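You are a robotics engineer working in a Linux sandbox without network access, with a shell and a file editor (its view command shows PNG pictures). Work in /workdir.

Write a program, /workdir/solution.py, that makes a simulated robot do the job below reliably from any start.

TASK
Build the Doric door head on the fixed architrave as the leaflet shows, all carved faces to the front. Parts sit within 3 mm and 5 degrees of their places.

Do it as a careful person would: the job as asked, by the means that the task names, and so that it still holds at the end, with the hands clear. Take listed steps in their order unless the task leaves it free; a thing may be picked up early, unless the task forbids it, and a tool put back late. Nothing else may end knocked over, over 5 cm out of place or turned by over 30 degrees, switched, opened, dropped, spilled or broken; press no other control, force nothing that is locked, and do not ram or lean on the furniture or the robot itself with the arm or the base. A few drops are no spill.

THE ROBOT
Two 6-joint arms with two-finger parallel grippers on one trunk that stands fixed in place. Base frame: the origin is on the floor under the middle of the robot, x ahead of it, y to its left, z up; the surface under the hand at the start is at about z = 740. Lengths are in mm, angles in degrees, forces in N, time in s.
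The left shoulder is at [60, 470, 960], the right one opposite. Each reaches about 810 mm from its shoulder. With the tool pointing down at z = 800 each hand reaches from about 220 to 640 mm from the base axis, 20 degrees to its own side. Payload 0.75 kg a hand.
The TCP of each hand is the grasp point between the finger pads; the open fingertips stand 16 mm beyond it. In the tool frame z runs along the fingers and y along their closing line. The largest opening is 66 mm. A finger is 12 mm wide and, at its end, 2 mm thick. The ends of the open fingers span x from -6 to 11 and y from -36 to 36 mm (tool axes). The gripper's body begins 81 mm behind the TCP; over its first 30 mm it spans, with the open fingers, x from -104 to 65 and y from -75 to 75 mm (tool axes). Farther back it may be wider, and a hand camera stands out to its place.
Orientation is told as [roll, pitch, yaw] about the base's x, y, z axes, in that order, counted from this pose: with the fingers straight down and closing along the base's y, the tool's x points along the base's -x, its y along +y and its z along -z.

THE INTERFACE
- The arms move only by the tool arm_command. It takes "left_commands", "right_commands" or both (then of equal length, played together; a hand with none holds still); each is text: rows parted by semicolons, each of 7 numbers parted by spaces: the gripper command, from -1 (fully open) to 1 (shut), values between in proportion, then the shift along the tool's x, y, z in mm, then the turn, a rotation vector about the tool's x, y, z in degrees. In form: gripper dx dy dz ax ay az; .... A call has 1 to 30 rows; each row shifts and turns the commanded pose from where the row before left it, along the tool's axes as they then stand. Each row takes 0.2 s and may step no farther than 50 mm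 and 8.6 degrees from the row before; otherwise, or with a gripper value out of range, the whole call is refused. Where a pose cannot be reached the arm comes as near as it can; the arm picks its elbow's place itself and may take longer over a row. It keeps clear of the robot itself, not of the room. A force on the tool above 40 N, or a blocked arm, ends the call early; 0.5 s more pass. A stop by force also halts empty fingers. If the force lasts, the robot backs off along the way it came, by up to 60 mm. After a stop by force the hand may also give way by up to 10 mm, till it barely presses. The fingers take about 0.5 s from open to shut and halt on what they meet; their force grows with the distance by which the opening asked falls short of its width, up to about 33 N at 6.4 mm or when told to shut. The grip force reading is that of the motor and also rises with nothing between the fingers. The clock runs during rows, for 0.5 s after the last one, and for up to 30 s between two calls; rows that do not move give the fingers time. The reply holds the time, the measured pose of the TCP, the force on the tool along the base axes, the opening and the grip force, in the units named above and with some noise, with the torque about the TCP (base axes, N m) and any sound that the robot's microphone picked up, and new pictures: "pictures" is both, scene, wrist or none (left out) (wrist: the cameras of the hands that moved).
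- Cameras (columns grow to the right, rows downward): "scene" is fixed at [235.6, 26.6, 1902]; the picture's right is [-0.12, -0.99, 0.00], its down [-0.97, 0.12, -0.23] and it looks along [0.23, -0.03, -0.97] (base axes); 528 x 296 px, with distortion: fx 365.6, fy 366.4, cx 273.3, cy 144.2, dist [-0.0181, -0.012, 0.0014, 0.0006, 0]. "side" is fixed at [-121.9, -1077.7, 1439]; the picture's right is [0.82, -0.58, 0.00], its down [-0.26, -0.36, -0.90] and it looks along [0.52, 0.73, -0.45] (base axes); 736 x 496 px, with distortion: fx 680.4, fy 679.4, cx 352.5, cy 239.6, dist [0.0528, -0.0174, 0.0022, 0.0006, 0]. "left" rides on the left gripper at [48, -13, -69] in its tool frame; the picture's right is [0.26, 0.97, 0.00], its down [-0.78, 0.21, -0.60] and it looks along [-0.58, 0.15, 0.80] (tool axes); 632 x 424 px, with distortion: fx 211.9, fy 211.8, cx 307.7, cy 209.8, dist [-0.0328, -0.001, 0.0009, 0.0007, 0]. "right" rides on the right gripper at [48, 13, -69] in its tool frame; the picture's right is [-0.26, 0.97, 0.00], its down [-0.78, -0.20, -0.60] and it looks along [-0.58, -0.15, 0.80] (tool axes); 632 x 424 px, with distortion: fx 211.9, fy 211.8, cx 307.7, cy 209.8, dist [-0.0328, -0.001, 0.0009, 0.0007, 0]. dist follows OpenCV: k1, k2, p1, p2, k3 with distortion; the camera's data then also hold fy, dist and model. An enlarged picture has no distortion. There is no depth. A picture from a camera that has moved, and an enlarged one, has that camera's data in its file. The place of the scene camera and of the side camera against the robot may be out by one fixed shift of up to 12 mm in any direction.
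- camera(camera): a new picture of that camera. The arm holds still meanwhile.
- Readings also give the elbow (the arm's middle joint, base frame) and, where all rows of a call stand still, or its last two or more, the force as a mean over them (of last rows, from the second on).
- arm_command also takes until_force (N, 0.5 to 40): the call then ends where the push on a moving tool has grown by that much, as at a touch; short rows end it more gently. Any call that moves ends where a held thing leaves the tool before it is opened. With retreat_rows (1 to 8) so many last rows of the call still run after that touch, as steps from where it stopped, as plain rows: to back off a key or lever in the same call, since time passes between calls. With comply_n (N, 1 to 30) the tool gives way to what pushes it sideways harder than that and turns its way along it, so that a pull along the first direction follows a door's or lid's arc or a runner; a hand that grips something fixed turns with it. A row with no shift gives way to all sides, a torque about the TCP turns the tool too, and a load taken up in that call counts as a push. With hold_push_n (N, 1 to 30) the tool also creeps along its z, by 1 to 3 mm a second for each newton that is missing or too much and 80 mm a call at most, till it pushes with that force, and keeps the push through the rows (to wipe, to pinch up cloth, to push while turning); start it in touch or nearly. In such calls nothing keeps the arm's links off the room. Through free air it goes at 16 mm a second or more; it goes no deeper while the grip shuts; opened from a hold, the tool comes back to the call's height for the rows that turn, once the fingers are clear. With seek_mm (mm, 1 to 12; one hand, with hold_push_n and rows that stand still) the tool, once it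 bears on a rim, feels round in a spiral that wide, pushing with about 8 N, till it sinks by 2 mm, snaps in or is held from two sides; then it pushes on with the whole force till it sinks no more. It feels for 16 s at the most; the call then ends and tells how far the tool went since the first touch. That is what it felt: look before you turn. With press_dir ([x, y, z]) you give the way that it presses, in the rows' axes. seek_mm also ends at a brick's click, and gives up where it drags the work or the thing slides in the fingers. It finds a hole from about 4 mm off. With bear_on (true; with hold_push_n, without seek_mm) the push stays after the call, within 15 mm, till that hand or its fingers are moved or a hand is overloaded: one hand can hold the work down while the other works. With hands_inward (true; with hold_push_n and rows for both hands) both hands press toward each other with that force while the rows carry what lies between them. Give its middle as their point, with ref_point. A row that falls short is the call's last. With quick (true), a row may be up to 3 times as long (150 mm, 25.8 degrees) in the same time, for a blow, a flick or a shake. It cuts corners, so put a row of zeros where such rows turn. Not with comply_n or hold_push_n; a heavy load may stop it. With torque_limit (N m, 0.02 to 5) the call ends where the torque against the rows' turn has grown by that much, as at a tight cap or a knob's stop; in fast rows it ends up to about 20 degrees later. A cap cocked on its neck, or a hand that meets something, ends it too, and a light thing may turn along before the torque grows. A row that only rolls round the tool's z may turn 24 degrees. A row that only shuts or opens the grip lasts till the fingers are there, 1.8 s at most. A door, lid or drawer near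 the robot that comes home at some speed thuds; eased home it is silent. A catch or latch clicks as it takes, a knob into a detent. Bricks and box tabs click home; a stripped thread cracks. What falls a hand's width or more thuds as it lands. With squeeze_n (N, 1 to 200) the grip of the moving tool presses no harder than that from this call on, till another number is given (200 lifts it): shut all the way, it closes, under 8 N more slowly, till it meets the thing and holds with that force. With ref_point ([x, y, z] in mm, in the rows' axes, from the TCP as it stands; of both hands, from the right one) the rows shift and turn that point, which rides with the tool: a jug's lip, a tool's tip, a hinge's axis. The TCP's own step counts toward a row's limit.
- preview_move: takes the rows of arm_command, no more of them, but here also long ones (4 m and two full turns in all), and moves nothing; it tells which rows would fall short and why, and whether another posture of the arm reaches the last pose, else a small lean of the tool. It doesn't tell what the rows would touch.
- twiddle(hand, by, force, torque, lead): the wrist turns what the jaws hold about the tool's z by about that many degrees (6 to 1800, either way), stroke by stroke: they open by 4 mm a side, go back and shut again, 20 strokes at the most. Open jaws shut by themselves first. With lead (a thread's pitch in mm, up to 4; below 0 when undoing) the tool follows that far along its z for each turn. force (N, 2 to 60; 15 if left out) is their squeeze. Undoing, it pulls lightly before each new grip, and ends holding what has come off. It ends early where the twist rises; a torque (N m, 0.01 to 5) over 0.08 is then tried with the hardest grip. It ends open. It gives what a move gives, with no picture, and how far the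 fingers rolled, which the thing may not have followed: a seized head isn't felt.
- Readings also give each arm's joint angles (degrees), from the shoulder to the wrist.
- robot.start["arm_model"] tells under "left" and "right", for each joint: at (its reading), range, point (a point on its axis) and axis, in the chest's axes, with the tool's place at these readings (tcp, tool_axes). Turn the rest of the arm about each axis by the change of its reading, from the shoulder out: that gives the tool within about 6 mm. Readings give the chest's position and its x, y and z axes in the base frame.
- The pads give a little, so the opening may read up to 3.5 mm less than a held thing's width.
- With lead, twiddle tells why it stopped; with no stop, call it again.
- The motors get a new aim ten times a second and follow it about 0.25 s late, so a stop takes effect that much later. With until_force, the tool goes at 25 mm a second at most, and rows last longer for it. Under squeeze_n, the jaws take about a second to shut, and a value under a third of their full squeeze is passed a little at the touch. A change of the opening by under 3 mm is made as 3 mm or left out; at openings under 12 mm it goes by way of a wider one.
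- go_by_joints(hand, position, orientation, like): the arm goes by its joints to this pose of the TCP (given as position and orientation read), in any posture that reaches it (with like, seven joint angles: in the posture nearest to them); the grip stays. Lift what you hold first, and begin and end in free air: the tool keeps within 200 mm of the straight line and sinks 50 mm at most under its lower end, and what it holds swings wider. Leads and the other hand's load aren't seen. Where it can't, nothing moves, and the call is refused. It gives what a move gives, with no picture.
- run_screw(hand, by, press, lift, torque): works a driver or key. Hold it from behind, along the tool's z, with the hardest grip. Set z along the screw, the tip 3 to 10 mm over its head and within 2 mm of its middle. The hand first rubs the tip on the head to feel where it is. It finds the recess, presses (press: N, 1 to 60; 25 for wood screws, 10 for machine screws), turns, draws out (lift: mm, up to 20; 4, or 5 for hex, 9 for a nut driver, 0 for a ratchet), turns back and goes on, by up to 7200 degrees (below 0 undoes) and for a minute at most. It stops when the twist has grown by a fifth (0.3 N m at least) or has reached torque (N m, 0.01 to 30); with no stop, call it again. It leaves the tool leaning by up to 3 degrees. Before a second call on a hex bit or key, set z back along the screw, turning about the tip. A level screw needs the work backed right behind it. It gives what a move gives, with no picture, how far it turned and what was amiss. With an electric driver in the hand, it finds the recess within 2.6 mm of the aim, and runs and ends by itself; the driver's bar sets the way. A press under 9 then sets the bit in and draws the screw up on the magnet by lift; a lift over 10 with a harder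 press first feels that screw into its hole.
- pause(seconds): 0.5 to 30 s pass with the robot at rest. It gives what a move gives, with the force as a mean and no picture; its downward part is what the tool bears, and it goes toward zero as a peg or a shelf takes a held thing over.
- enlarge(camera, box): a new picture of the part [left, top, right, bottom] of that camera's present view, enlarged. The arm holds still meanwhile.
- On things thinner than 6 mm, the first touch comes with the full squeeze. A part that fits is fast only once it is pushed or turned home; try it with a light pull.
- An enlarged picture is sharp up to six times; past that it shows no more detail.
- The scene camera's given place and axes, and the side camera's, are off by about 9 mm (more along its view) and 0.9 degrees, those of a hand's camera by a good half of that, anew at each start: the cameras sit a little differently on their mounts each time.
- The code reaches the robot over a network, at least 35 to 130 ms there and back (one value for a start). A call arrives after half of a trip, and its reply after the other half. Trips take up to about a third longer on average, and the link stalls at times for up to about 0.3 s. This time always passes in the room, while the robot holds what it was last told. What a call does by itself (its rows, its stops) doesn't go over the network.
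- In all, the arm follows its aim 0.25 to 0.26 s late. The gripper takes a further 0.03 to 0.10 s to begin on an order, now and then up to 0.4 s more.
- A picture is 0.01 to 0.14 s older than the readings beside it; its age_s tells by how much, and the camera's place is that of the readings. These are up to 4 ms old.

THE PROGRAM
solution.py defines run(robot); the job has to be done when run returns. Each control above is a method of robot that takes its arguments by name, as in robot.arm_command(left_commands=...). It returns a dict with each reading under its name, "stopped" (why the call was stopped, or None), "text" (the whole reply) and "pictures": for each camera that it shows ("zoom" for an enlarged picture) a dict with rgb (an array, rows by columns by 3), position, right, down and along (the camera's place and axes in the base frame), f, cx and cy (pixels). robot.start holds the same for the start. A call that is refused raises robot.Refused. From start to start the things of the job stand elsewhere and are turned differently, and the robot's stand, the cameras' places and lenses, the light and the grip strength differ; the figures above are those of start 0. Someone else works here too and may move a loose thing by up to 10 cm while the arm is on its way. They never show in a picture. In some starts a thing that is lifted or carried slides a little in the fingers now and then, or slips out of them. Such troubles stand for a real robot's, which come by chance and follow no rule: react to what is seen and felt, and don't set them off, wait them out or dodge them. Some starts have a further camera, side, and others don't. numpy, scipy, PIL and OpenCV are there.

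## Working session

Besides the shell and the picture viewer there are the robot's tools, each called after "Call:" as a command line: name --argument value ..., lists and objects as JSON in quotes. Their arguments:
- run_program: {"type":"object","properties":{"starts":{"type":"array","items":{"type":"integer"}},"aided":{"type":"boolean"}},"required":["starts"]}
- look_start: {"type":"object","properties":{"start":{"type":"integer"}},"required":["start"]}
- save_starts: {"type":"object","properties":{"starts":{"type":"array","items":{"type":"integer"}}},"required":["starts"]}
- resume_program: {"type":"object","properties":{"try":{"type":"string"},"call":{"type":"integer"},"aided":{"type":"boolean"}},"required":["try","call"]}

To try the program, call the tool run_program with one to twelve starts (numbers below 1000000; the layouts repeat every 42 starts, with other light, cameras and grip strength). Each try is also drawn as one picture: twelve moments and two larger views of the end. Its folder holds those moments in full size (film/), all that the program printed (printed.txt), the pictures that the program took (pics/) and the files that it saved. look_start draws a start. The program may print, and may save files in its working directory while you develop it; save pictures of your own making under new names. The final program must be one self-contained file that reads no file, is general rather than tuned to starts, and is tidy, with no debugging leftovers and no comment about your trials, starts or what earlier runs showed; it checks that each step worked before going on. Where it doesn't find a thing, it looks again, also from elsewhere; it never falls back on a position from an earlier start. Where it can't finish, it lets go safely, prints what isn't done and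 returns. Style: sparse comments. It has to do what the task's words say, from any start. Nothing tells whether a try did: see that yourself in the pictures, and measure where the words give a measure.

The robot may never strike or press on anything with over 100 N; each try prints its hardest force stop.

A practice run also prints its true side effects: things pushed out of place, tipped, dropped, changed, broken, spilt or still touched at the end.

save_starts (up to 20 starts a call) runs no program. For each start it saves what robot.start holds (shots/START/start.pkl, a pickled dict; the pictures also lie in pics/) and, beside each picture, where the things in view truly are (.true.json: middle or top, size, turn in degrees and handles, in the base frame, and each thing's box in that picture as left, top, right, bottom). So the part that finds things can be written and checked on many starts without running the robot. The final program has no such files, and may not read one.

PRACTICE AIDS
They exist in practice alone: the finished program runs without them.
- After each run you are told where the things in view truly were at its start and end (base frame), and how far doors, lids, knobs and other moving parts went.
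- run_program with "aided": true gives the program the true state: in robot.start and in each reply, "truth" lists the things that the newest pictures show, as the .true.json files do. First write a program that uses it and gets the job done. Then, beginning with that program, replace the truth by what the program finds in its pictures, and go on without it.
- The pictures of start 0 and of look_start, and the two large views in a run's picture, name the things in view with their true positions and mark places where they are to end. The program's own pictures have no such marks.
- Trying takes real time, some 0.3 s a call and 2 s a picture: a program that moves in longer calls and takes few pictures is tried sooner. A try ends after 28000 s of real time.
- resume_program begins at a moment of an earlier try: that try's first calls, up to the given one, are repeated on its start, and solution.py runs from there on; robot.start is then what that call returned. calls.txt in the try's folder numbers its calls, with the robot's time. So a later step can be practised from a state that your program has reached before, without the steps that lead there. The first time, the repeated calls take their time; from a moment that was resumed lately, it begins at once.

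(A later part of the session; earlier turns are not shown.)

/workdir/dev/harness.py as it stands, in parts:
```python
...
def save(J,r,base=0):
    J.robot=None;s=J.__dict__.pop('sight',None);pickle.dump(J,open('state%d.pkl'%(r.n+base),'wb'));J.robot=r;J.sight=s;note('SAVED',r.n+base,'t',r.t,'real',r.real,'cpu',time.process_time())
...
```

```bash
cd /workdir; cat src/handling.py
```

```text
from world import *


# ---------------------------------------------------------------- moving, picking and placing

def own_spots(arms):
    """The point of a part's underside that each hand steers and checks."""
    return {arm: vec(-160 * arm.side * (len(arms) > 1), 0, 0) for arm in arms}


class Hands(World):
    def load_points(self, arm):
        points = hand_points(max(arm.gap, arm.opening))
        if not arm.held:
            return points
        return np.vstack([points, apply(arm.hold, arm.held.shape.P[::len(arm.held.shape.P) // 250])])

    def travel(self, arm, goal, team=()):
        for other in self.both:
            if other is not arm and other not in team and not other.parked:
                self.park(other)
        self.take_aim(arm)
        obstacles, points, end = self.obstacles([arm, *team]), self.load_points(arm), arm.joints(goal)
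        plain, wide = [arm.q, end], [arm.q, np.r_[-40 * arm.side, 5, 90, 0, 70, (arm.q[5] + end[5]) / 2], end]
        for margin, stations in ((1, plain), (0.7, plain), (0.7, wide), (0.35, plain), (0.35, wide)):
            legs = [route(arm, a, b, obstacles, points, margin) for a, b in zip(stations, stations[1:])]
            if all(legs):
                arm.parked = False
                return self.follow({arm: sum(legs, [])}, 2)
        raise Setback('there is no way for the %s hand' % arm.name)

    def park(self, arm):
        self.travel(arm, arm.tool(vec(-90 * arm.side, -20, 135, 0, 65, 0)), team=self.both)
        arm.parked = True

    def rise(self, arms, by):
        n = int(by / min(10, *(stride(arm, arm.q[2]) for arm in arms))) + 1
        self.follow({arm: [arm.joints(lifted(arm, arm.tool(), by * (i + 1) / n)) for i in range(n)] for arm in arms}, 2)

    def withdraw(self, arm):
        arm.bias = np.zeros(6)
        self.grip({arm: max(arm.opening, arm.gap + 8)})
        self.rise([arm], 60)

    def calibrate(self, arm):
        """Looks at the architrave from the postures that are still the least certain."""
        marks = apply(self.frame.T, self.frame.shape.P[::100])
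        lens = Picture(self.robot.start['pictures'][arm.name])
        views = []
        for (x, y), (lean, tilt), roll in product(((440, 230), (520, 150), (400, 80), (470, 330)),
                                                  ((0, 5), (0, 40), (-45, 35), (45, 35)), range(0, 360, 40)):
            heading = np.arctan2(y * arm.side - arm.chain.shoulder[1], x - arm.chain.shoulder[0]) / RAD
            T = pose(rz(heading + lean) @ ry(-tilt) @ rz(roll - lean) @ DOWN, (x, y * arm.side, 915))
            q, Q = arm.joints(T), apply(inv(T @ arm.lens), marks)
            in_view = (lens.inside(lens.project(Q), 40) & (Q[:, 2] > 50)).mean()
            if arm.chain.allows(q, -12) and apply(T, PALM)[:, 2].min() > 880 and in_view > 0.45:
                views.append(q)
        good = 0
        for _ in range(12):
            doubts = [np.linalg.slogdet(arm.expect(q)[1])[1] for q in views]
            q = views.pop(int(np.argmax(doubts) if good else np.argmin([norm(v[3:] - (0, 70, 0)) for v in views])))
            self.travel(arm, arm.tool(q))
            good += self.look(arm)
            if good == 6:
                arm.calibrated = True
                note('calib', arm.x[:18])  #D
                return
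        raise Setback('the %s hand cannot find its bearings' % arm.name)

    def views(self, arm, spot, slant):
        """Tool poses from which the hand's camera sees a spot over the fingers, those first that dip by about the slant."""
        obstacles, views = self.obstacles([arm]), []
        for heading, dip, distance in product(range(-100, 101, 20), (5, 15, 25, 35, 50, 70), (170, 230)):
            R = rz(heading) @ ry(dip - 78) @ DOWN
            T = pose(R, spot - distance * (rz(heading) @ ry(dip))[:, 0] - R @ arm.lens[:3, 3])
            P = apply(T, hand_points(arm.OPEN))
            if arm.chain.allows(arm.joints(T), -8) and min(obstacles.clearance(P), P[:, 2].min() - TABLE_Z) > 25:
                hidden = cast(self.bodies, apply(T, arm.lens[:3, 3]), (rz(heading) @ ry(dip)).T[:1])[0][0] < distance - 45
                views.append((abs(heading) / 2 + abs(dip - slant) + distance / 6 + 200 * hidden, T))
        return [T for _, T in sorted(views, key=lambda v: v[0])]

    def watch(self, arm, spot, rank=0):
        views = self.views(arm, spot, 0)
        if not views:
            raise Setback('the %s hand has no view' % arm.name)
        self.travel(arm, views[7 * rank % len(views)])

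    def lose(self, body, why):
        self.remove(body)
        raise Setback(why % body.kind)

    def overlap(self, body, tool):
        """How far the fingers reach below the top of a body."""
        near = apply(body.T, body.shape.P[::7])
        near = near[norm(near - tool[:3, 3]) < 70]
        return near[:, 2].max(initial=TABLE_Z) - apply(tool, FINGER)[:, 2].min()

    def pick(self, body, grasps, chosen):
        """Takes a part by a grasp for each hand; False if a close look shows it turned otherwise than planned for."""
        arms, goals, planned = list(chosen), {}, body.T
        note('PICK', body.kind, body.middle, [(a.name[0], g, grasps.width[g], apply(grasps.T[g], PAD), (body.T @ grasps.taking[g])[:3, 2]) for a, g in chosen.items()])  #D
        flat = np.abs(body.T[2, :3]).max() > 0.999 and not body.perched
        for arm, g in chosen.items():
            goal = body.T @ grasps.taking[g]
            arm.opening = grasps.opening[g]
            self.travel(arm, lifted(arm, goal, max(self.overlap(body, goal) + 20, 40)), team=list(goals))
            self.look(arm, skip=body)
            if self.inspect(body, spread((4, 4, 0.5), (0.4, 0.4, 4)) if flat else spread(4, 6)).score < 0.27:
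                self.lose(body, 'the %s is not where it was')
            if apart(planned, body.T)[1] > 12:
                return False
            goals[arm] = body.T @ grasps.taking[g]
        play = min(grasps.opening[g] - grasps.width[g] for g in chosen.values()) / 2
        slack = (2, min(0.35 * play, 1.5), 1.8)
        if play < 5.5:
            above = {arm: raised(T, self.overlap(body, T) + 5) for arm, T in goals.items()}
            self.glide(above)
            self.settle(above, (3, slack[1], 3), 1.0)
        self.glide(goals, 8)
        if self.settle(goals, slack, 1.2, tries=3) > 3:
            raise Setback('the hand does not get to the %s' % body.kind)
        tools = {arm: arm.tool() for arm in arms}
        self.grip({arm: 0 for arm in arms})
        note('  gaps', [a.gap for a in arms])  #D
        if any(not -5 < arm.gap - grasps.width[g] < 4 for arm, g in chosen.items()):
            self.grip({arm: grasps.opening[g] for arm, g in chosen.items()})
            raise Setback('the %s was missed' % body.kind)
        for arm, g in chosen.items():
            miss = inv(tools[arm]) @ goals[arm]
            arm.held, arm.release = body, grasps.opening[g]
            arm.hold = arm.taken = pose(ry(rotvec(miss[:3, :3])[1]), miss[:3, 3] * (1, 0, 1)) @ inv(grasps.T[g])
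        body.seat = None
        return True

    def lift_clear(self, arms):
        body, obstacles = arms[0].held, self.obstacles(arms)
        P = apply(body.T, body.shape.P[::9])
        by = next((h for h in range(30, 90, 10) if obstacles.clearance(P + (h - 8) * UP) > 4), 90)
        self.rise(arms, by + 15 * (body.kind in BOARDS))

    def check_hold(self, arm, focus=None):
        """Looks, and measures anew how the part sits in the fingers; False if that stays in doubt."""
        self.look(arm, focus)
        body, R, pad = arm.held, np.kron(np.eye(2), arm.tool()[:3, :3]), apply(arm.tool(), PAD)
        # the few edges of a dentil are easily mistaken for one another, so it is sought near to how it was taken
        tiny = body.kind == 'dentil'
        held = body.T = arm.tool() @ (arm.taken if tiny else arm.hold)
        lever = np.eye(6)
        lever[:3, 3:] = np.cross(np.eye(3), body.middle - pad).T * RAD
        cov = lever @ R @ spread((2.5, 0.6, 2.5), (1.5, 4, 1.5)) @ R.T @ lever.T
        fit = self.inspect(body, cov / 6 if tiny else cov)
        if fit.score < (0.29 if tiny else 0.42):
            near, body.T = body.T, held
            down = unit(-arm.tool()[2, :3] * (1, 0, 1))
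            slides = [nudge(held, R @ np.r_[ry(90) @ down * across + down * along, 0, turn, 0], pad) for along, across, turn in
                      product(range(-5, min(int(body.shape.hi[2] / 2), 30) + 1, 5), range(-10, 11, 5), range(-36, 37, 9))]
            slid = self.inspect(body, cov, self.likeliest(body, slides, 3 * cov))
            if slid.score > max(fit.score, 0.3) and slid.support > 1.4 * max(fit.support, 5):
                arm.taken = inv(arm.tool()) @ body.T
            else:
                body.T = near
                if fit.score < 0.23:
                    return False
        arm.hold = inv(arm.tool()) @ body.T
        mm, deg = apart(held, body.T)
        return not tiny or (mm < 6 and deg < 10)

    def check_holds(self, arms, focus=None):
        for arm in arms:
            if not self.check_hold(arm, focus and focus[arm]):
                raise Setback('the %s does not sit well in the hand' % arm.held.kind)
        along = (inv(arms[0].tool() @ arms[0].hold) @ arms[-1].tool() @ arms[-1].hold)[0, 3] / 2
        for arm, shift in zip(arms, (along, -along)):
            arm.hold = arm.hold @ at(shift)

    def draw_in(self, arm):
        """Brings a small part low over the table to the near side of the work."""
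        far = arm.held.middle[0] - self.frame.middle[0] + 70
        if far > 30 and arm.held.kind not in BOARDS and arm.held.middle[2] < TABLE_Z + 100:
            for aside in (0, 50, 100):
                end = arm.joints(at(-far, aside * arm.side) @ arm.tool())
                path = arm.chain.allows(end) and route(arm, arm.q, end, self.obstacles([arm]), self.load_points(arm), 1, BOWS[:3])
                if path:
                    return self.follow({arm: path})

    def carry(self, arms, T):
        if len(arms) == 1:
            self.draw_in(arms[0])
            return self.travel(arms[0], lifted(arms[0], T @ inv(arms[0].hold), 4))
        paths = shared_route(arms, raised(T, 4), self.obstacles(arms))
        if not paths:
            raise Setback('there is no way for the %s' % arms[0].held.kind)
        self.follow(paths, 2)

    def let_go(self, arms):
        body = arms[0].held
        for arm in arms:
            arm.held, arm.bias, arm.heading = None, np.zeros(6), np.zeros(6)
        self.send({arm: [arm.q + arm.sag(arm.q)] for arm in arms}, 0)
        self.grip({arm: arm.release for arm in arms})
        self.rise(arms, max(max(self.overlap(body, arm.tool()) for arm in arms), 0) + 14)

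    def put_down(self, arms, T):
        """Sets a part down; one that hangs too askew for that comes down on an edge and is tipped upright over it."""
        body, first = arms[0].held, arms[0]

        def least_swing():
            swings = SWINGS if body.kind in SMALL else (0,)
            grasps, obstacles = held_as(first, swings), self.obstacles(arms)
            costs = [grasps.costs(first, body.moved(raised(T, drop)), obstacles, 0, 0) + 2 * drop for drop in DROPS]
            return swings[np.min(costs, 0).argmin()]

        def tipped(deg):
            turn, P = deg * (T @ inv(first.hold))[:3, 1], apply(T, body.shape.corners)
            return nudge(T, np.r_[0, 0, 0, turn], P[(P @ rot(turn)[2]).argmin()])

        def tool(arm, height, deg=0):
            goal = tipped(swing - deg) @ inv(arm.hold) @ swung(deg)
            return raised(goal, height + max(TABLE_Z + 2 - apply(goal, hand_points(arm.gap))[:, 2].min(), 0))

        note('PUT', body.kind, T[:3, 3], rotvec(T[:3, :3]))  #D
        self.carry(arms, raised(tipped(least_swing()), 22))
        for arm in arms:
            self.check_hold(arm)
        swing = least_swing()
        for height, step in ((6, 12), (-3, 3)):
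            self.glide({arm: tool(arm, height) for arm in arms}, step)
        if swing:
            note('  swing', swing)  #D
            path = [first.joints(tool(first, -5, deg)) for deg in np.linspace(0, swing, 10)]
            first.hold = swung(-swing) @ first.hold
            self.follow({first: path}, learn=0)
        self.leave(arms, T[:3, :3])

    def put_down_anyhow(self, arms):
        """Lowers what the hands hold as it hangs, at the spot near by where it gets lowest."""
        P, obstacles = np.vstack([apply(arm.tool(), self.load_points(arm)) for arm in arms]), self.obstacles(arms)

        def depth(shift):
            return next(h for h in range(0, 999, 3) if obstacles.clearance(P + shift - h * UP) < 8 or P[:, 2].min() - h < TABLE_Z + 2)

        shift = max(lattice(range(-240, 1, 40), range(-120, 121, 60), [0]), key=lambda s: depth(s) - norm(s) / 20)
        for step in (shift, -depth(shift) * UP):
            self.glide({arm: at(*step) @ arm.tool() for arm in arms}, 6, learn=0)
        self.let_go(arms)

    def leave(self, arms, R):
        body = arms[0].held
        T = laid(body.shape, R, np.r_[body.middle[:2], TABLE_Z])
        self.let_go(arms)
        body.T = T
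        self.look(arms[0], skip=body)
        if self.inspect(body, spread((4, 4, 0.5), (0.4, 0.4, 4))).score < 0.27:
            self.lose(body, 'the %s did not stay where it was put')

    def insert(self, arms, index):
        """Lowers the held part into its seat as far as the fingers have room, and lets go."""
        body = arms[0].held
        entry = ENTRY[body.kind]
        spots = own_spots(arms)

        def goals(height):
            return {arm: self.seat_pose(body.kind, index) @ at(0, AIM_Y.get(body.kind, 0), height) @ inv(arm.hold) for arm in arms}

        def points():
            return {arm: apply(arm.hold, spots[arm]) for arm in arms}

        def errors():
            return {arm: offset(T, arm.tool(), apply(arm.tool(), points()[arm])) for arm, T in goals(0).items()}

        def measure():
            over = raised(self.seat_pose(body.kind, index), entry - 12)
            feet = {arm: body.shape.P[(body.shape.P[:, 2] < 23) & (np.abs(body.shape.P[:, 0] - spots[arm][0]) < 70)] for arm in arms}
            self.check_holds(arms, {arm: np.vstack([apply(arm.tool() @ arm.hold, P), apply(over, P)]) for arm, P in feet.items()})

        def feel():
            """Presses lightly and steers while the part bears on the rim."""
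            for push in (None, 1, 1, 1.5, 1.5, 1.5, 0):
                paths = {}
                for arm, e in errors().items():
                    note('   feel', arm.name[0], e + (0, 0, entry, 0, 0, 0))  #D
                    if -e[2] > entry - 2.5:
                        e[:3] = *(e[:2] * (1 if push is None else 1.5)), e[2] + entry - 4 if push is None else -push
                        change = arm.correction(e, apply(arm.tool(), points()[arm]), np.diag(1 / vec(0.2, 0.2, 0.6, 0.5, 0.5, 0.5)))
                        paths[arm] = [arm.q + change / 2, arm.q + change]
                if not paths or push == 0:
                    return not paths
                self.follow(paths)

        def rub(radius):
            ring = [at(*(rz(45 * k)[:2, 0] * radius * min(k, 16 - k, 3) / 3), -1) for k in range(1, 17)]
            self.follow({arm: [arm.joints(D @ arm.tool()) for D in ring] for arm in arms}, learn=0)
            note('   rub', [e + (0, 0, entry, 0, 0, 0) for e in errors().values()])  #D
            return all(-e[2] < entry - 2.5 for e in errors().values())

        def is_in():
            if body.kind == 'dentil':
                # too little of it shows in its slot, so the depth that the hand gets to has to tell
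                self.glide(goals(entry - 12), 4, learn=0)
                note('   in', [e + (0, 0, entry, 0, 0, 0) for e in errors().values()])  #D
                return all(-e[2] < entry - 4.5 for e in errors().values())
            measure()
            note('   in', [e + (0, 0, entry, 0, 0, 0) for e in errors().values()])  #D
            reach = 33 * RAD * (body.kind == 'panel')
            return all(norm(e[:2]) < 4 and reach * abs(e[3]) - e[2] < entry - 1 and norm(e[3:]) < 5 for e in errors().values())

        def lowest():
            seat, obstacles = self.seat_pose(body.kind, index), self.obstacles(arms)
            for stop in STOPS.get(body.kind, (0,)):
                low, least = body.moved(raised(seat, stop or 3)), 1.1 if body.kind == 'panel' else -0.5
                if all(np.isfinite(held_as(arm).costs(arm, low, obstacles, entry + 5 - stop, least)[0]) for arm in arms):
                    return stop
            raise Setback('the %s cannot be seated as it is held' % body.kind)

        def lower(stop):
            """False if the part goes astray on the way, or nothing bears it where its seat should."""
            if entry - stop > 30:
                self.glide(goals(entry - 12), 4, learn=0)
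                if not is_in():
                    return False
            for extra in (3, 6, 10, 14):
                self.glide(goals(stop - extra + 3 * (stop > 0)), 5, learn=0)
                note('   down', list(errors().values()))  #D
                if all(-e[2] < stop + (3 if stop else 1.2) for e in errors().values()):
                    break
                if extra > 3:
                    rub(1.5)
            hidden = body.kind in ('panel', 'dentil')
            return (hidden or is_in()) and all(e[2] < 4.5 for e in errors().values())

        measure()
        for attempt in range(5):
            stop = lowest()
            note('INSERT', body.kind, index, stop)  #D
            self.glide(goals(entry + 5), 6)
            free = np.isfinite(self.settle(goals(entry + 5), (1, 1, 3), 1.0, np.eye(3), points(), 2))
            measure()
            free = free and np.isfinite(self.settle(goals(entry + 4), (0.5, 0.5, 2.5), 0.7, np.eye(3), points(), 3))
            if free and (feel() or rub(2 + 0.5 * attempt)) and is_in() and lower(stop):
                break
            for arm in arms:
                arm.bias = np.zeros(6)
            self.rise(arms, max(entry + 7 + e[2] for e in errors().values()) if free else 12)
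            measure()
        else:
            raise Setback('the %s does not go in' % body.kind)
        self.let_go(arms)
        misses = []
        for arm in arms:
            self.look(arm, skip=body)
            misses.append(self.miss(body, index, spots[arm]))
        if max(misses) > 1:
            self.confirm(body, index, arms)
        body.seat = index

    def press(self, body, index):
        """Pushes a part that sticks on the way into its seat home with the shut fingers; False if they have no room."""
        seat, poses = self.seat_pose(body.kind, index), PRESSES[body.kind]
        obstacles, low = self.obstacles(self.both, body), body.moved(seat)
        height = max(body.T[2, 3] - seat[2, 3], 0)
        costs = np.array([poses.costs(arm, low, obstacles, height + 20) for arm in self.both])
        if np.isinf(costs.min()):
            return False
        side, g = np.unravel_index(costs.argmin(), costs.shape)
        arm, end = self.both[side], seat @ poses.T[g]
        note('PRESS', body.kind, index, height, arm.name, costs.min(), end[:3, 2])  #D
        arm.opening = 0
        self.travel(arm, raised(end, height + 20))
        self.look(arm, skip=body)
        self.glide({arm: raised(end, height + 3)}, 6)
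        if self.settle({arm: raised(end, height + 3)}, (1.2, 1.2, 2.5), 2, np.eye(3)) < 3:
            self.glide({arm: raised(end, -14)}, 4, learn=0)
            note('   pressed', offset(end, arm.tool(), apply(arm.tool(), PAD)))  #D
        arm.bias = np.zeros(6)
        self.rise([arm], height + 25)
        return True

    def tolerance(self, kind, index):
        return 1 + 0.12 * min(self.reseated[kind, index], 2)

    def confirm(self, body, index, arms):
        """Looks from the front whether a part sits in its seat; if it doesn't, it counts as loose."""
        body.seat = None
        for rank in range(2):
            misses = []
            for arm, spot in own_spots(arms).items():
                target = apply(self.seat_pose(body.kind, index), spot + body.shape.middle)
                self.watch(arm, target, rank)
                self.look(arm, target + lattice((0,), (-60, 60), (-50, 70)), body)
                misses.append(self.miss(body, index, spot))
            if max(misses) < self.tolerance(body.kind, index):
                body.seat = index
                return
        if np.isinf(min(misses)):
            self.lose(body, 'the %s is not seen in its seat')
        self.reseated[body.kind, index] += 1
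        raise Setback('the %s is not seated' % body.kind)
```

```bash
cd /workdir; cat src/shapes.py | sed -n 60,215p; cat src/world.py
```

```text
    def trace(self, hulls):
        rows = []
        for h in hulls:
            for f, k in product(range(len(h.simplices)), range(3)):
                n1, n2 = h.equations[f, :3], h.equations[h.neighbors[f, k], :3]
                if h.neighbors[f, k] > f and n1 @ n2 < 0.9999:
                    a, b = h.points[np.delete(h.simplices[f], k)]
                    length = norm(b - a)
                    s = np.arange(int(length / (0.6 if length < 100 else 1.5)) + 1)
                    rows.append(np.c_[a + np.outer((s + 0.5) / len(s), b - a),
                                      np.tile([*unit(b - a), *n1, *n2, length / len(s)], (len(s), 1)),
                                      (s * 0.618034 + 0.37 * len(rows)) % 1])
        e = np.vstack(rows)
        u, v = e[:, 6:9], np.cross(e[:, 3:6], e[:, 6:9])
        solid = sum((self.depth(e[:, :3] + 0.1 * (np.cos(w) * u + np.sin(w) * v)) < 0).astype(int)
                    for w in (np.arange(24) + 0.5) * np.pi / 12)
        # gentle creases and those of a chamfer that faces down show only on the outline
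        smooth = ((u * e[:, 9:12]).sum(1) > 0.82) | (np.abs(e[:, [8, 11]] + 0.7) < 0.05).any(1)
        keep = np.where(smooth, solid <= 12, (np.abs(solid - 12) > 2) & (solid < 23))
        self.P, self.tangent, self.face1, self.face2 = np.split(e[keep, :12], 4, 1)
        self.share, self.lot, self.smooth = e[keep, 12], e[keep, 13], smooth[keep]

    def cast(self, origin, rays, reach, stuff):
        """Shortens `reach` along each ray to its first hit, noting what was hit."""
        with np.errstate(divide='ignore', invalid='ignore'):
            a, b = (self.lo - origin) / rays, (self.hi - origin) / rays
            near, far = np.minimum(a, b).max(1), np.maximum(a, b).min(1)
            some = np.flatnonzero((near <= far) & (far > 0) & (near < reach))
            if not len(some):
                return
            d, best, what = rays[some].astype('f4').T, reach[some], stuff[some]
            for p, m in zip(self.planes, self.stuff):
                slope = p[:, :3] @ d
                t = -(p[:, :3] @ origin + p[:, 3] + 0.02).astype('f4')[:, None] / slope
                near = np.where(slope < 0, t, -1e9).max(0)
                hit = (near < np.where(slope >= 0, t, 1e9).min(0)) & (near > 0) & (near < best)
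                best[hit], what[hit] = near[hit], m
            reach[some], stuff[some] = best, what


FRIEZE_Z, FRIEZE_H, BAND_H, SLOT_Z, CORONA_H = 58.0, 66.0, 36.0, 13.0, 17.7
BAND_Y, CORONA_Y, CROWN_Y = -1.3, -12.45, -14.55
TENONS = (-171.0, -57.0, 57.0, 171.0)
SLOTS = tuple(50.0 * (i - 3.5) for i in range(8))


def tenon(x, z):
    return box(x - 12, x + 12, -6, 6, z, z + 12, 1.5)


def pins(x, y, z):
    return [prism(circle(s * x, y, 4), z, z + 9, 1.5) for s in (-1, 1)]


def architrave():
    regulae = [box(x - 26, x + 26, -23, -20, 48.8, 51.3) for x in TENONS]
    return Shape((TAN, [box(-225, 225, -40.3, 40, 0, 17.5, 0.6)] + [tenon(x, FRIEZE_Z) for x in TENONS]),
                 (CREAM, [box(-199, 199, -20, 20, 17.5, 51.3), box(-204, 204, -25.3, 20, 51.3, FRIEZE_Z, 0.6)] + regulae))


def triglyph():
    h = FRIEZE_H
    bars = [prism([(a, -15.9), (a + 4.1, -20), (b - 4.1, -20), (b, -15.9)], 0, 56)
            for a, b in ((-26, -8.7), (-8.7, 8.7), (8.7, 26))]
    return Shape((BRICK, [box(-26, 26, 4.25, 20, 0, h), box(-19.65, 19.65, -4.25, 4.25, 0, h),
                          box(-26, 26, -15.9, -4.25, 0, h), box(-26, 26, -20, -15.9, 56, h), tenon(0, h)] + bars))


def panel():
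    rosette = np.vstack([np.insert(circle(0, 32.5, r, 20), 1, y, 1) for r, y in ((22.4, -11), (19.8, -15.9))])
    tongues = [box(a, b, -3.95, 3.95, 0, 65, 0.8, 0.8) for a, b in ((-36.9, -29), (29, 36.9))]
    return Shape((CREAM, [box(-30.55, 30.55, -11, 17.1, 0, 65, 0.8, 0.8), rosette] + tongues))


def band():
    pieces = [box(-204.8, 204.8, -11, 21, 0, BAND_H), box(-204.8, 204.8, -21, -11, 0, SLOT_Z)]
    for a, b in zip((None,) + SLOTS, SLOTS + (None,)):
        left = [(-204.8, -11), (-204.8, -21)] if a is None else [(a + 9.05, -11), (a + 5.9, -21)]
        right = [(204.8, -21), (204.8, -11)] if b is None else [(b - 5.9, -21), (b - 9.05, -11)]
        pieces.append(prism(left + right, SLOT_Z, BAND_H))
    return Shape((CREAM, pieces), (TAN, pins(150, 3, BAND_H)))


def dentil():
    tail = prism([(-5.15, -1.5), (5.15, -1.5), (8.55, 9.8), (-8.55, 9.8)], 0, 23, 1.2, 1.2)
    return Shape((WALNUT, [box(-14.1, 14.1, -17.9, 0, 0, 23, 0.8, 0.8), tail]))


def corona():
    return Shape((CREAM, [block(-212.8, 212.8, -29, 29, 0, CORONA_H)]), (TAN, pins(120, -4, CORONA_H)))


def crown():
    rings = [np.array([(x, y, z) for x in (e - 226.5, 226.5 - e) for y in (e - 28.9, 28.9)])
             for z, e in ((0, 14), (4.5, 13.5), (8.5, 10.7), (12, 7), (15.5, 3.3), (19, 0.7), (22, 0), (26, 0))]
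    return Shape((BRICK, [np.vstack(rings[:2]), np.vstack(rings[1:3]), np.vstack(rings[2:])]))


def leaflet():
    strips = [[(x, 19.1 * k + t - 95, 31.75 * k) for x in (-210, 210) for k in (i, i + 1) for t in (0, 4)] for i in range(8)]
    return Shape((PAPER, strips + [box(-210, 210, -95, 95, 0, 3)]))


SHAPES = {make.__name__: make() for make in (architrave, triglyph, panel, band, dentil, corona, crown, leaflet)}

RESTS = [np.eye(3), rx(90), rx(-90), rx(180), ry(90), ry(-90)]


class Body:
    def __init__(self, kind, T=None, shape=None):
        self.kind, self.T, self.shape = kind, T, shape or SHAPES[kind]
        self.seat, self.facing, self.doubtful = None, 0.0, False

    @property
    def middle(self):
        return apply(self.T, self.shape.middle)

    @property
    def perched(self):
        return apply(self.T, self.shape.corners)[:, 2].min() > TABLE_Z + 10

    @property
    def lie(self):
        return max(RESTS, key=lambda R: R[2] @ self.T[2, :3])

    def moved(self, T):
        return Body(self.kind, T, self.shape)


def cast(bodies, origin, rays):
    reach, stuff = np.full(len(rays), 5000.0), np.full(len(rays), UNKNOWN)
    down = rays[:, 2] < -0.05
    t = (TABLE_Z - origin[2]) / rays[down, 2]
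    x, y, _ = (origin + rays[down] * t[:, None]).T
    reach[down] = t + 40
    stuff[down] = np.where((x > 200) & (x < 950) & (np.abs(y) < 570), TABLE, UNKNOWN)
    for b in bodies:
        R = b.T[:3, :3]
        b.shape.cast((origin - b.T[:3, 3]) @ R, rays @ R, reach, stuff)
    return reach, stuff


def finger(s):
    blade = [(x, s * y, z) for x in (-5, 11) for y, z in ((-1, 18), (4, 18))]
    waist = [(x, s * y, -31) for x in (-26, 22) for y in (2, 20)]
    root = [(x, s * y, z) for x in (-30, 31) for y in (4, 29) for z in (-40, -56)]
    slide = box(-20, 22, min(4 * s, 29 * s), max(4 * s, 29 * s), -75, -50)
    return Shape((ROBOT, [blade + waist, waist + root, slide]), edges=False)


FINGERS = {s: finger(s) for s in (-1, 1)}


def fingers(tool, opening):
    return [Body('finger', tool @ at(y=s * opening / 2), shape) for s, shape in FINGERS.items()]
Body.__getstate__ = lambda b: {k: v for k, v in b.__dict__.items() if k != 'shape'}  #D
from planning import *
from scipy.spatial.transform import Rotation


# ---------------------------------------------------------------- what stands where

COUNTS = dict(triglyph=4, panel=3, band=1, dentil=8, corona=1, crown=1)
ENTRY = dict(triglyph=12.0, panel=FRIEZE_H, band=12.0, dentil=BAND_H - SLOT_Z, corona=9.0, crown=9.0)
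STOPS = dict(panel=(0, 10, 20, 28, 36, 44), dentil=(0, 6))
AIM_Y = dict(triglyph=-0.4, panel=-0.4)
DROOP = pose(rx(3.7), (0, 0.5, 0))
HALF_TURN = pose(rz(180))
TURNS = np.array([rz(yaw) @ R for R in RESTS for yaw in range(0, 360, 12)] + list(Rotation.random(2000, 0).as_matrix()))
COVERS = dict(triglyph='band', panel='band', band='corona', dentil='corona', corona='crown')
SMALL, TWO_FACED = ('triglyph', 'panel', 'dentil'), ('triglyph', 'corona', 'crown')


class World(Arms):
    """The poses of all things, kept up to date from the scene camera and the hands' cameras."""

    def __init__(self, robot):
        super().__init__(robot)
        self.fix, self.frame, self.bodies, self.sight, self.lost = np.eye(4), None, [], None, {}
        self.reseated, self.audited, self.searches = Counter(), set(), 0
        self.eye = vec(*robot.start['pictures']['scene']['position'])

    def parts(self, kind):
        return [b for b in self.bodies if b.kind == kind]

    def loose(self, *kinds):
        return [b for b in self.bodies if b.kind in kinds and b.seat is None]

    def seated(self, kind, index=0):
        return next((b for b in self.parts(kind) if b.seat == index), None)

    def remove(self, body):
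        self.bodies.remove(body)
        self.lost[body.kind] = body.T

    def add(self, body):
        """Panels and dentils look the same upside down; they are taken to have turned as little as may be."""
        if body.kind in ('panel', 'dentil'):
            flipped = body.T @ pose(ry(180), (0, 0, body.shape.hi[2]))
            body.T = min(body.T, flipped, key=lambda T: apart(T, self.lost.get(body.kind, self.frame.T))[1])
        self.bodies.append(body)

    def free_seats(self, kind):
        return [i for i in range(COUNTS[kind]) if not self.seated(kind, i)]

    def seat_pose(self, kind, index=0, ideal=False):
        def under(other, k=0):
            body = None if ideal else self.seated(other, k)
            return body.T if body else self.seat_pose(other, k, True)

        if kind == 'triglyph':
            return self.frame.T @ at(TENONS[index], 0, FRIEZE_Z)
        if kind == 'panel':
            a, b = (apply(inv(self.frame.T) @ under('triglyph', index + k), vec(x, 0, 0)) for k, x in ((0, 22), (1, -22)))
            return self.frame.T @ pose(rz((b - a)[1] / (b - a)[0] / RAD), np.r_[(a + b)[:2] / 2, FRIEZE_Z])
        if kind == 'band':
            return self.frame.T @ at(0, BAND_Y, FRIEZE_Z + FRIEZE_H)
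        if kind == 'dentil':
            return under('band') @ at(SLOTS[index], -21.4, SLOT_Z)
        return under('band') @ at(0, CORONA_Y, BAND_H) if kind == 'corona' else under('corona') @ at(0, CROWN_Y, CORONA_H)

    def entered(self, body):
        """The free seat that a part has gone some way into, or None."""
        for index in self.free_seats(body.kind):
            off = apply(body.T, body.shape.corners) - apply(self.seat_pose(body.kind, index), body.shape.corners)
            if norm(off[:, :2]).max() < 6 and -6 < off[:, 2].mean() < 0.8 * ENTRY[body.kind]:
                return index
        return None

    def rest(self, kind, index, ideal=False):
        """The pose of a seated part and its covariance; a dentil hangs forward in its slot."""
        T = self.seat_pose(kind, index, ideal)
        if kind == 'dentil':
            return T @ DROOP, spread((0.3, 0.3, 0.15), (0.3, 0.8, 0.4))
        return T, spread((0.3, 0.3, 0.15), (0.05, 0.2, 0.08) if kind in BOARDS else 0.3)

    def obstacles(self, arms, without=None):
        fixtures = [apply(self.both[0].base(), box(-200, 188, -700, 700, 0, 836))]
        for arm in self.both:
            (x, y, _), side = arm.chain.shoulder, arm.side
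            fixtures.append(apply(arm.base(), box(x - 100, x + 100, y - 100, y + 100, 0, 1020)))
            if arm not in arms:
                fixtures.append(apply(arm.base(), box(x - 100, x + 85, 120 * side, y, 0, 1350)))
        return Obstacles([b for b in self.bodies if b is not without and all(b is not arm.held for arm in arms)], fixtures)

    def first_survey(self):
        pic = overhead(self.robot, self.fix)
        C = pic.given
        for again in (False, True):
            view = TopView(pic, C)
            found = [b for kind in TINTS for b in view.find(kind, COUNTS.get(kind, 1))]
            parts = [b for b in found if b.kind != 'leaflet']
            if len(parts) < 5 or not any(b.kind == 'architrave' for b in parts):
                raise Setback('the architrave and its parts are not to be seen')
            priors = {b: (b.T, spread((80, 80, 0.2), (0.2, 0.2, 80))) for b in parts}
            fit = Fit([pic], C, (pic.given, spread((6, 6, 16), 0.7)), parts, priors, (), (6, 5, 4, 3, 2, 1.5, 1, 0.8)[4 * again:], 150)
            C = fit.C
            note('scene', offset(C, pic.given, C[:3, 3]), fit.score)  #D
        self.fix, self.bodies = C @ inv(pic.given) @ self.fix, found
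        self.frame = self.parts('architrave')[0]
        for b in parts:
            b.T = laid(b.shape, rz(rotvec(fit.T[b][:3, :3])[2]), np.r_[apply(fit.T[b], b.shape.middle)[:2], TABLE_Z])
        for b in parts:
            self.tell_front(b, pic, C)
        keep('survey', pic, C, found)  #D

    def survey(self):
        """Finds the parts anew that are no longer where they were."""
        pic = overhead(self.robot, self.fix)
        view = TopView(pic, pic.given)
        for b in [b for b in self.bodies if b.seat is not None and not self.seated(COVERS.get(b.kind))]:
            fit = Fit([pic], pic.given, None, [b], {b: (b.T, spread(1, 0.3))}, self.surroundings(b), (2, 1.2, 0.8), 200)
            note('  stays', b.kind, b.seat, fit.score, fit.count[b])  #D
            b.doubtful = fit.count[b] > 25 and fit.score < 0.33
            if b.doubtful and fit.score < 0.15:
                self.remove(b)
        for b in self.bodies:
            if b.perched or b.kind not in COUNTS:
                view.claim(b)
        for b in [b for kind in TINTS if kind in COUNTS for b in self.parts(kind) if not b.perched]:
            score, now = view.refine(b, view.tint(b.kind))
            mm, deg = apart(b.T, now.T)
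            note('  still', b.kind, score, mm, deg)  #D
            if score > (0.4 if b.kind in ('band', 'corona') else 0.25) and mm < 6 and deg < 10:
                b.T = now.T if mm > 1.5 or deg > 2 else b.T
                view.claim(b)
            else:
                self.remove(b)
        for kind in TINTS:
            for b in view.find(kind, COUNTS.get(kind, 1) - len(self.parts(kind)), kind in COUNTS):
                self.add(b)
                b.doubtful = kind in COUNTS
                self.tell_front(b, pic, pic.given)
        keep('survey', pic, pic.given, self.bodies)  #D

    def tell_front(self, body, pic, C):
        """The crown's front shows by its outline, the corona's by its pins and a triglyph's by its grooves."""
        def suits(T):
            if body.kind == 'crown':
                view = TopView(pic, C)
                return view.slide(body.moved(T), view.tint('crown'), 4)[0]
            P = lattice((-122, -120, -118, 118, 120, 122), (-6, -4, -2), [CORONA_H + 5])
            red, _, blue = sample(pic.tone, pic.project(apply(inv(C) @ T, P))[None])[0].T
            return np.log(red / blue).mean()

        if body.kind == 'triglyph':
            if body.T[:2, 1] @ body.T[:2, 3] < 0:
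                body.T = body.T @ HALF_TURN
            body.facing = 4.0
            self.refit(body, [pic], C, [b for b in self.bodies if b is not body], spread((3, 3, 0.1), (0.1, 0.1, 3)))
        elif body.kind in TWO_FACED:
            lead = suits(body.T) - suits(body.T @ HALF_TURN)
            body.T, body.facing = body.T if lead > 0 else body.T @ HALF_TURN, 400 * abs(lead)
            note('   facing', body.kind, 400 * lead)  #D

    def all_in_place(self):
        """Whether the scene camera shows no bare table where a loose part should lie."""
        pic = Picture(self.robot.camera(camera='scene')['pictures']['scene'])
        C = self.fix @ pic.given
        redness = pic.redness(table_hue(pic, C))
        for b in self.loose(*COUNTS):
            reach = max(b.shape.hi[0] - 40, 0)
            uv = pic.project(apply(inv(C) @ b.T, b.shape.middle + np.outer((-1.15, 0, 1.15), (reach, 0, 0))))
            if (sample(redness, uv[None])[0][pic.inside(uv)] < 0.06).any():
                note('MOVED', b.kind, b.middle, 100 * sample(redness, uv[None])[0])  #D
                return False
        return True

    def refit(self, body, pics, C, others, cov, guesses=(), sigmas=(3, 2, 1.3, 0.8)):
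        """Fits one body anew, also turned round if its faces can be mistaken."""
        def fitted(T):
            guess = body.moved(T)
            return Fit(pics, C, None, [guess], {guess: (T, cov)}, others, sigmas)

        fit = max(map(fitted, [body.T, *guesses]), key=lambda f: f.support)
        if body.kind in TWO_FACED and body.facing < 30 and fit.score > 0.15:
            other = fitted(fit.bodies[0].T @ HALF_TURN)
            body.facing += fit.support - other.support
            note('   facing', body.kind, fit.support, other.support, body.facing)  #D
            if body.facing < 0:
                fit, body.facing = other, -body.facing
        note('  refit', body.kind, fit.score, int(sum(fit.count.values())), offset(fit.bodies[0].T, body.T, body.middle))  #D
        if fit.score > 0.2:
            body.T = fit.bodies[0].T
        return fit

    def look(self, arm, focus=None, skip=None):
        """Corrects the arm's calibration by the things that its camera sees; `focus` points get an enlarged picture."""
        pics = [Picture(self.robot.camera(camera=arm.name)['pictures'][arm.name])]
        wide = pics[0]
        arm.q = arm.chain.joints(wide.given @ inv(arm.lens))
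        C, doubt, _ = arm.expect(arm.q)
        if focus is not None:
            uv = np.clip(wide.project(apply(inv(C), focus)), 0, wide.size)
            size = np.round(wide.size * max(((np.ptp(uv, axis=0) + 30) / wide.size).max(), 0.3))
            corner = np.clip(np.round((uv.min(0) + uv.max(0) - size) / 2), 0, wide.size - size)
            if size[0] < 0.8 * wide.size[0]:
                pics.append(Picture(self.robot.enlarge(camera=arm.name, box=np.r_[corner, corner + size].astype(int).tolist())['pictures']['zoom']))
        if arm.held:
            arm.held.T = arm.tool() @ arm.hold
        marks = [b for b in self.bodies if b.kind != 'leaflet' and b is not skip and all(b is not a.held for a in self.both)]
        others = [b for b in self.bodies if b not in marks] + [f for a in self.both for f in fingers(a.tool(), a.gap)]
        priors = {b: (b.T, spread((0.9, 0.9, 0.1), (0.2, 0.2, 1.0))) if b.seat is None else self.rest(b.kind, b.seat, True)
                  for b in marks if b is not self.frame}
        d = np.sqrt(np.diag(doubt))
        blur = wide.f[0] * np.hypot(d[:3].max() / 250, d[3:].max() * RAD)
        starts = [C]
        if blur > 2.5:
            starts += rough_poses(wide, C, marks, others, 2.2 * blur + 6, d[3:].max() * vec(-1.6, -0.8, 0, 0.8, 1.6), d[:3].max() * vec(-1.2, 0, 1.2))
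        sigmas = (5, 4, 3, 2.2, 1.5, 1) if blur > 2.5 else (2.5, 1.6, 1.0, 0.8)
        fit = max((Fit([wide], start, (C, doubt), marks, priors, others, sigmas, 150) for start in starts), key=lambda f: f.support)
        if len(pics) > 1 or blur > 2.5:
            fit = Fit(pics, fit.C, (C, doubt), marks, priors, others, (2, 1.4, 1.0, 0.8), 300)
        good = fit.score > 0.25 and fit.support > 5
        note('  look', arm.name[0], 'blur', blur, 'score', fit.score, int(sum(fit.count.values())), offset(fit.C, C, C[:3, 3]),  #D
             [b.kind[0] + '%.0f' % (100 * fit.scores[b]) for b in marks if fit.count[b] > 30 and fit.scores[b] < 0.25])  #D
        if good:
            arm.learn(arm.q, fit.C, fit.cov[:6, :6])
            for b in marks:
                if b.seat is not None and fit.count[b] > 100:
                    b.T = fit.T[b]
        self.sight = pics, arm.tool() @ arm.mount()
        keep('look', pics, self.sight[1], self.bodies, arm)  #D
        return good

    def surroundings(self, body):
        return [b for b in self.bodies if b is not body] + [f for a in self.both for f in fingers(a.tool(), a.gap)]

    def likeliest(self, body, guesses, cov, count=10):
        """Those of many rough poses that suit the last look best, each drawn to the edges there."""
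        (pic, *_), C = self.sight
        others = [b for b in self.surroundings(body) if b.kind == 'finger' or b.shape.depth(apply(inv(b.T), body.middle)) < 60]

        def support(T):
            outline = Outline(pic, C, [body.moved(T)], others, 6.0, 100)
            if len(outline.who) < 10:
                return 0
            outline.search(12)
            outline.match(5)
            return (outline.fit - 0.25).sum()

        rough = [body.moved(T) for T in sorted(guesses, key=support)[-2 * count:]]
        fits = [Fit([pic], C, None, [b], {b: (b.T, cov)}, others, (6, 4, 3, 2), 100) for b in rough]
        return [fit.bodies[0].T for fit in sorted(fits, key=lambda f: f.support)[-3:]]

    def inspect(self, body, cov, guesses=()):
        """Fits a body to the pictures of the last look."""
        others, (pics, C) = self.surroundings(body), self.sight
        fit = self.refit(body, pics[:1], C, others, cov, guesses)
        if len(pics) > 1 and fit.score > 0.2:
            fit = self.refit(body, pics, C, others, cov, (), (2, 1.4, 1.0, 0.8))
        keep('inspect', pics, C, [body], others)  #D
        return fit

    def locate(self, kind):
        """A small part of this kind that the last look shows where none is known, however it lies; or None."""
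        (pic, *_), C = self.sight
        body, eye = Body(kind), C[:3, 3]
        view, obstacles = CloseView(pic, C, self.surroundings(body)), Obstacles(self.bodies)
        tint = view.tint(kind)
        for _, blob in list(view.blobs(tint, 0.15 * np.prod(np.sort(body.shape.hi - body.shape.lo)[:2])))[:3]:
            ray = C[:3, :3] @ pic.rays(blob)[0]
            if ray[2] < -0.25:
                seats = [self.rest(kind, i)[0] for i in self.free_seats(kind)]
                poses = [T for T in seats if norm(np.cross(body.moved(T).middle - eye, ray)) < 25]
                poses += obstacles.landings(body.shape, TURNS, eye + 90 * ray, ray)
                tried = sorted((view.slide(body.moved(T), tint, body.shape.hi[2] * 0.7) for T in poses), key=lambda t: -t[0])
                body.T = tried[0][1].T
                guesses = self.likeliest(body, [b.T for _, b in tried[:250]], spread(5, 10), 20)
                score = self.inspect(body, spread(3, 5), guesses).score
                note('  locate', kind, blob, tried[0][0], score, body.middle, body.T[2, :3] * 10)  #D
                if score > 0.33 and view.slide(body, tint, 3)[0] > 0.27:
                    return body
        return None

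    def miss(self, body, index, spot=(0, 0, 0)):
        """How far, against what is allowed, the last look shows a spot of a part from its seat; infinite if it isn't seen."""
        (seat, cov), last = self.rest(body.kind, index), body.T
        guesses = [raised(seat, h) for h in np.arange(3, ENTRY[body.kind] + 3, 4)] + [last, raised(last, -4)]
        body.T = seat
        snug = self.inspect(body, 2 * cov)
        snug_pose, body.T = body.T, seat
        free = self.inspect(body, spread(2, 2), guesses)
        note('  MISS', body.kind, index, snug.score, snug.support, offset(snug_pose, seat, apply(seat, vec(*spot))), free.score, free.support, offset(body.T, seat, apply(seat, vec(*spot))))  #D
        if snug.score > 0.27 and (snug.support > 0.8 * free.support or body.T[2, 3] < seat[2, 3] + 0.5):
            body.T = snug_pose
        elif free.score < 0.25:
            body.T = last
            return np.inf
        e = offset(body.T, seat, apply(seat, vec(*spot)))
        return max(norm(e[:3]) / 2.3, norm(e[3:]) / 4)
```

View /workdir/v/ends.png

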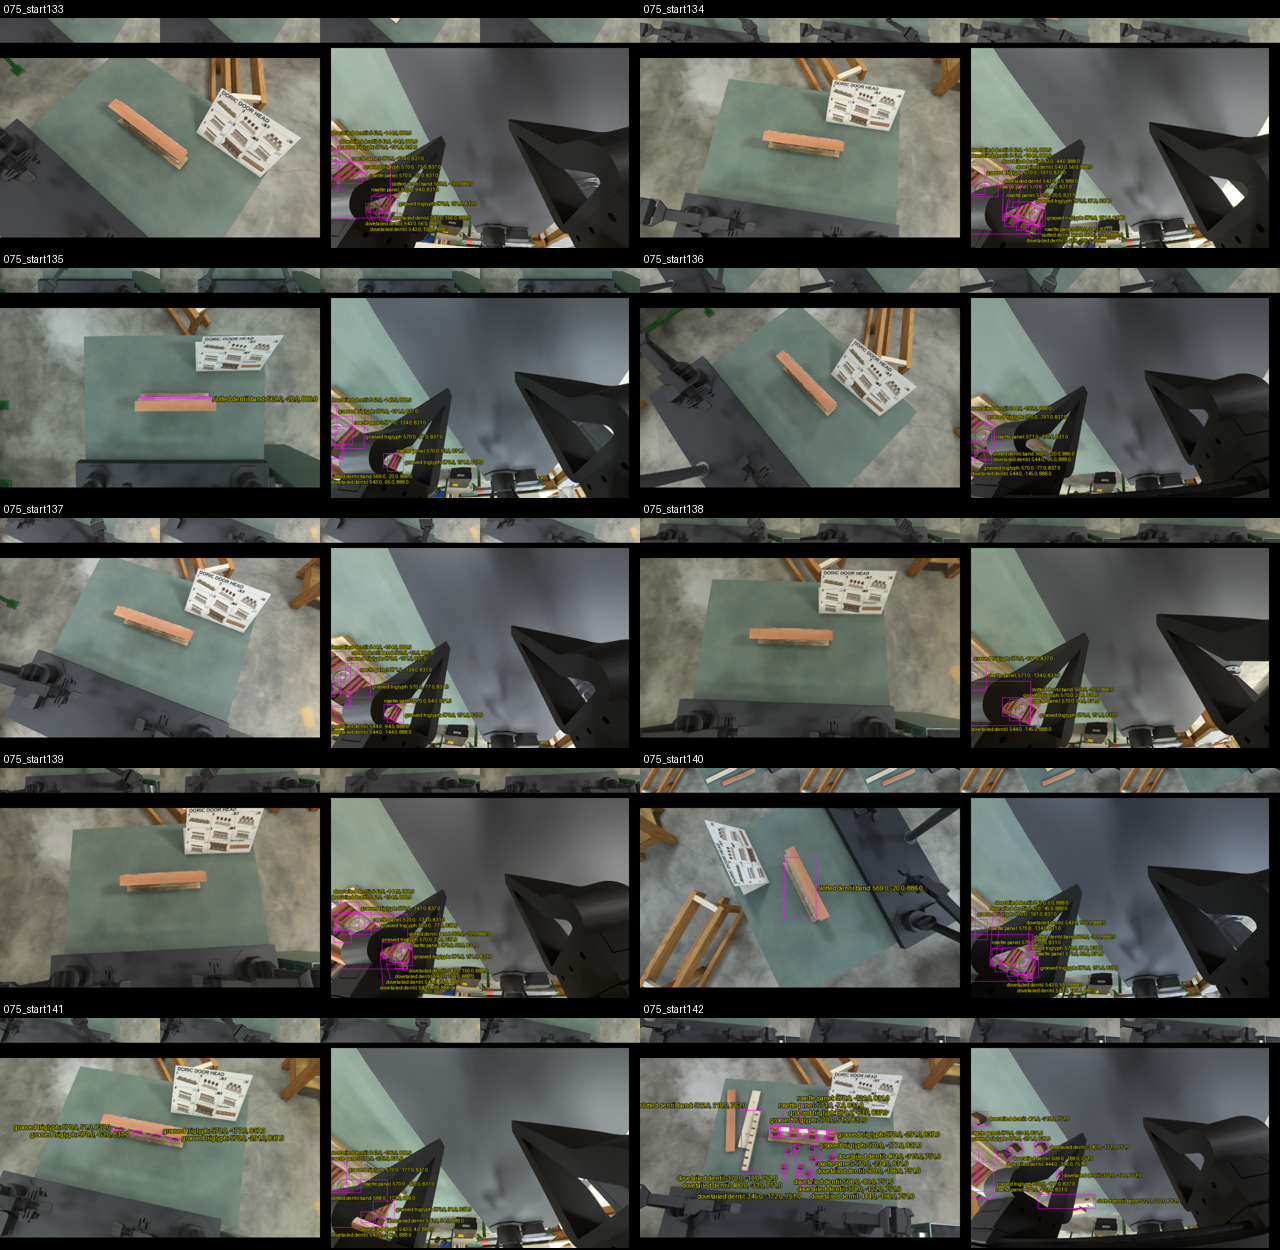

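```bash
cd /workdir; cat > /tmp/m.py <<'E'
import glob,sys
from PIL import Image,ImageDraw
runs=sys.argv[1:]
W=Image.new('RGB',(1264,424*len(runs)))
for i,r in enumerate(runs):
    ps=sorted(glob.glob('/workdir/runs/'+r+'/pics/*.png'),key=lambda p:int(p.split('/')[-1].split('_')[0]))
    print([p.split('/')[-1] for p in ps[-9:]])
    for j,side in enumerate(('left','right')):
        k=max(k for k,p in enumerate(ps) if p.endswith(side+'.png'))
        if k+1<len(ps) and ps[k+1].endswith('zoom.png'): k+=1
        W.paste(Image.open(ps[k]).convert('RGB').resize((632,424)),(632*j,424*i));ImageDraw.Draw(W).text((632*j+4,424*i+4),r+' '+ps[k].split('/')[-1],fill='yellow')
W.save('/workdir/v/last.png')
E
python /tmp/m.py 075_start133 075_start137 075_start140; cat runs/075_start140/printed.txt runs/075_start133/printed.txt runs/075_start137/printed.txt; grep -n -i "stop" runs/075_start140/calls.txt | head
```

```text
['791_zoom.png', '792_right.png', '793_zoom.png', '797_left.png', '798_right.png', '802_left.png', '803_zoom.png', '807_right.png', '808_zoom.png']
['817_zoom.png', '818_right.png', '819_zoom.png', '823_left.png', '824_right.png', '828_left.png', '829_zoom.png', '833_right.png', '834_zoom.png']
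['830_zoom.png', '831_right.png', '832_zoom.png', '834_left.png', '835_zoom.png', '836_right.png', '837_zoom.png', '841_left.png', '842_right.png']
Setback: a move was stopped: stopped in row 7 (left hand): the held thing left the tool; the commanded pose is now the measured one
Setback: a move was stopped: stopped in row 11 (left hand): the force on the tool passed its limit at 40 N (the readings are from after the stop); the commanded pose is now the measured one
The door head is built.
The door head is built.
Setback: the triglyph is not where it was
The door head is built.
```

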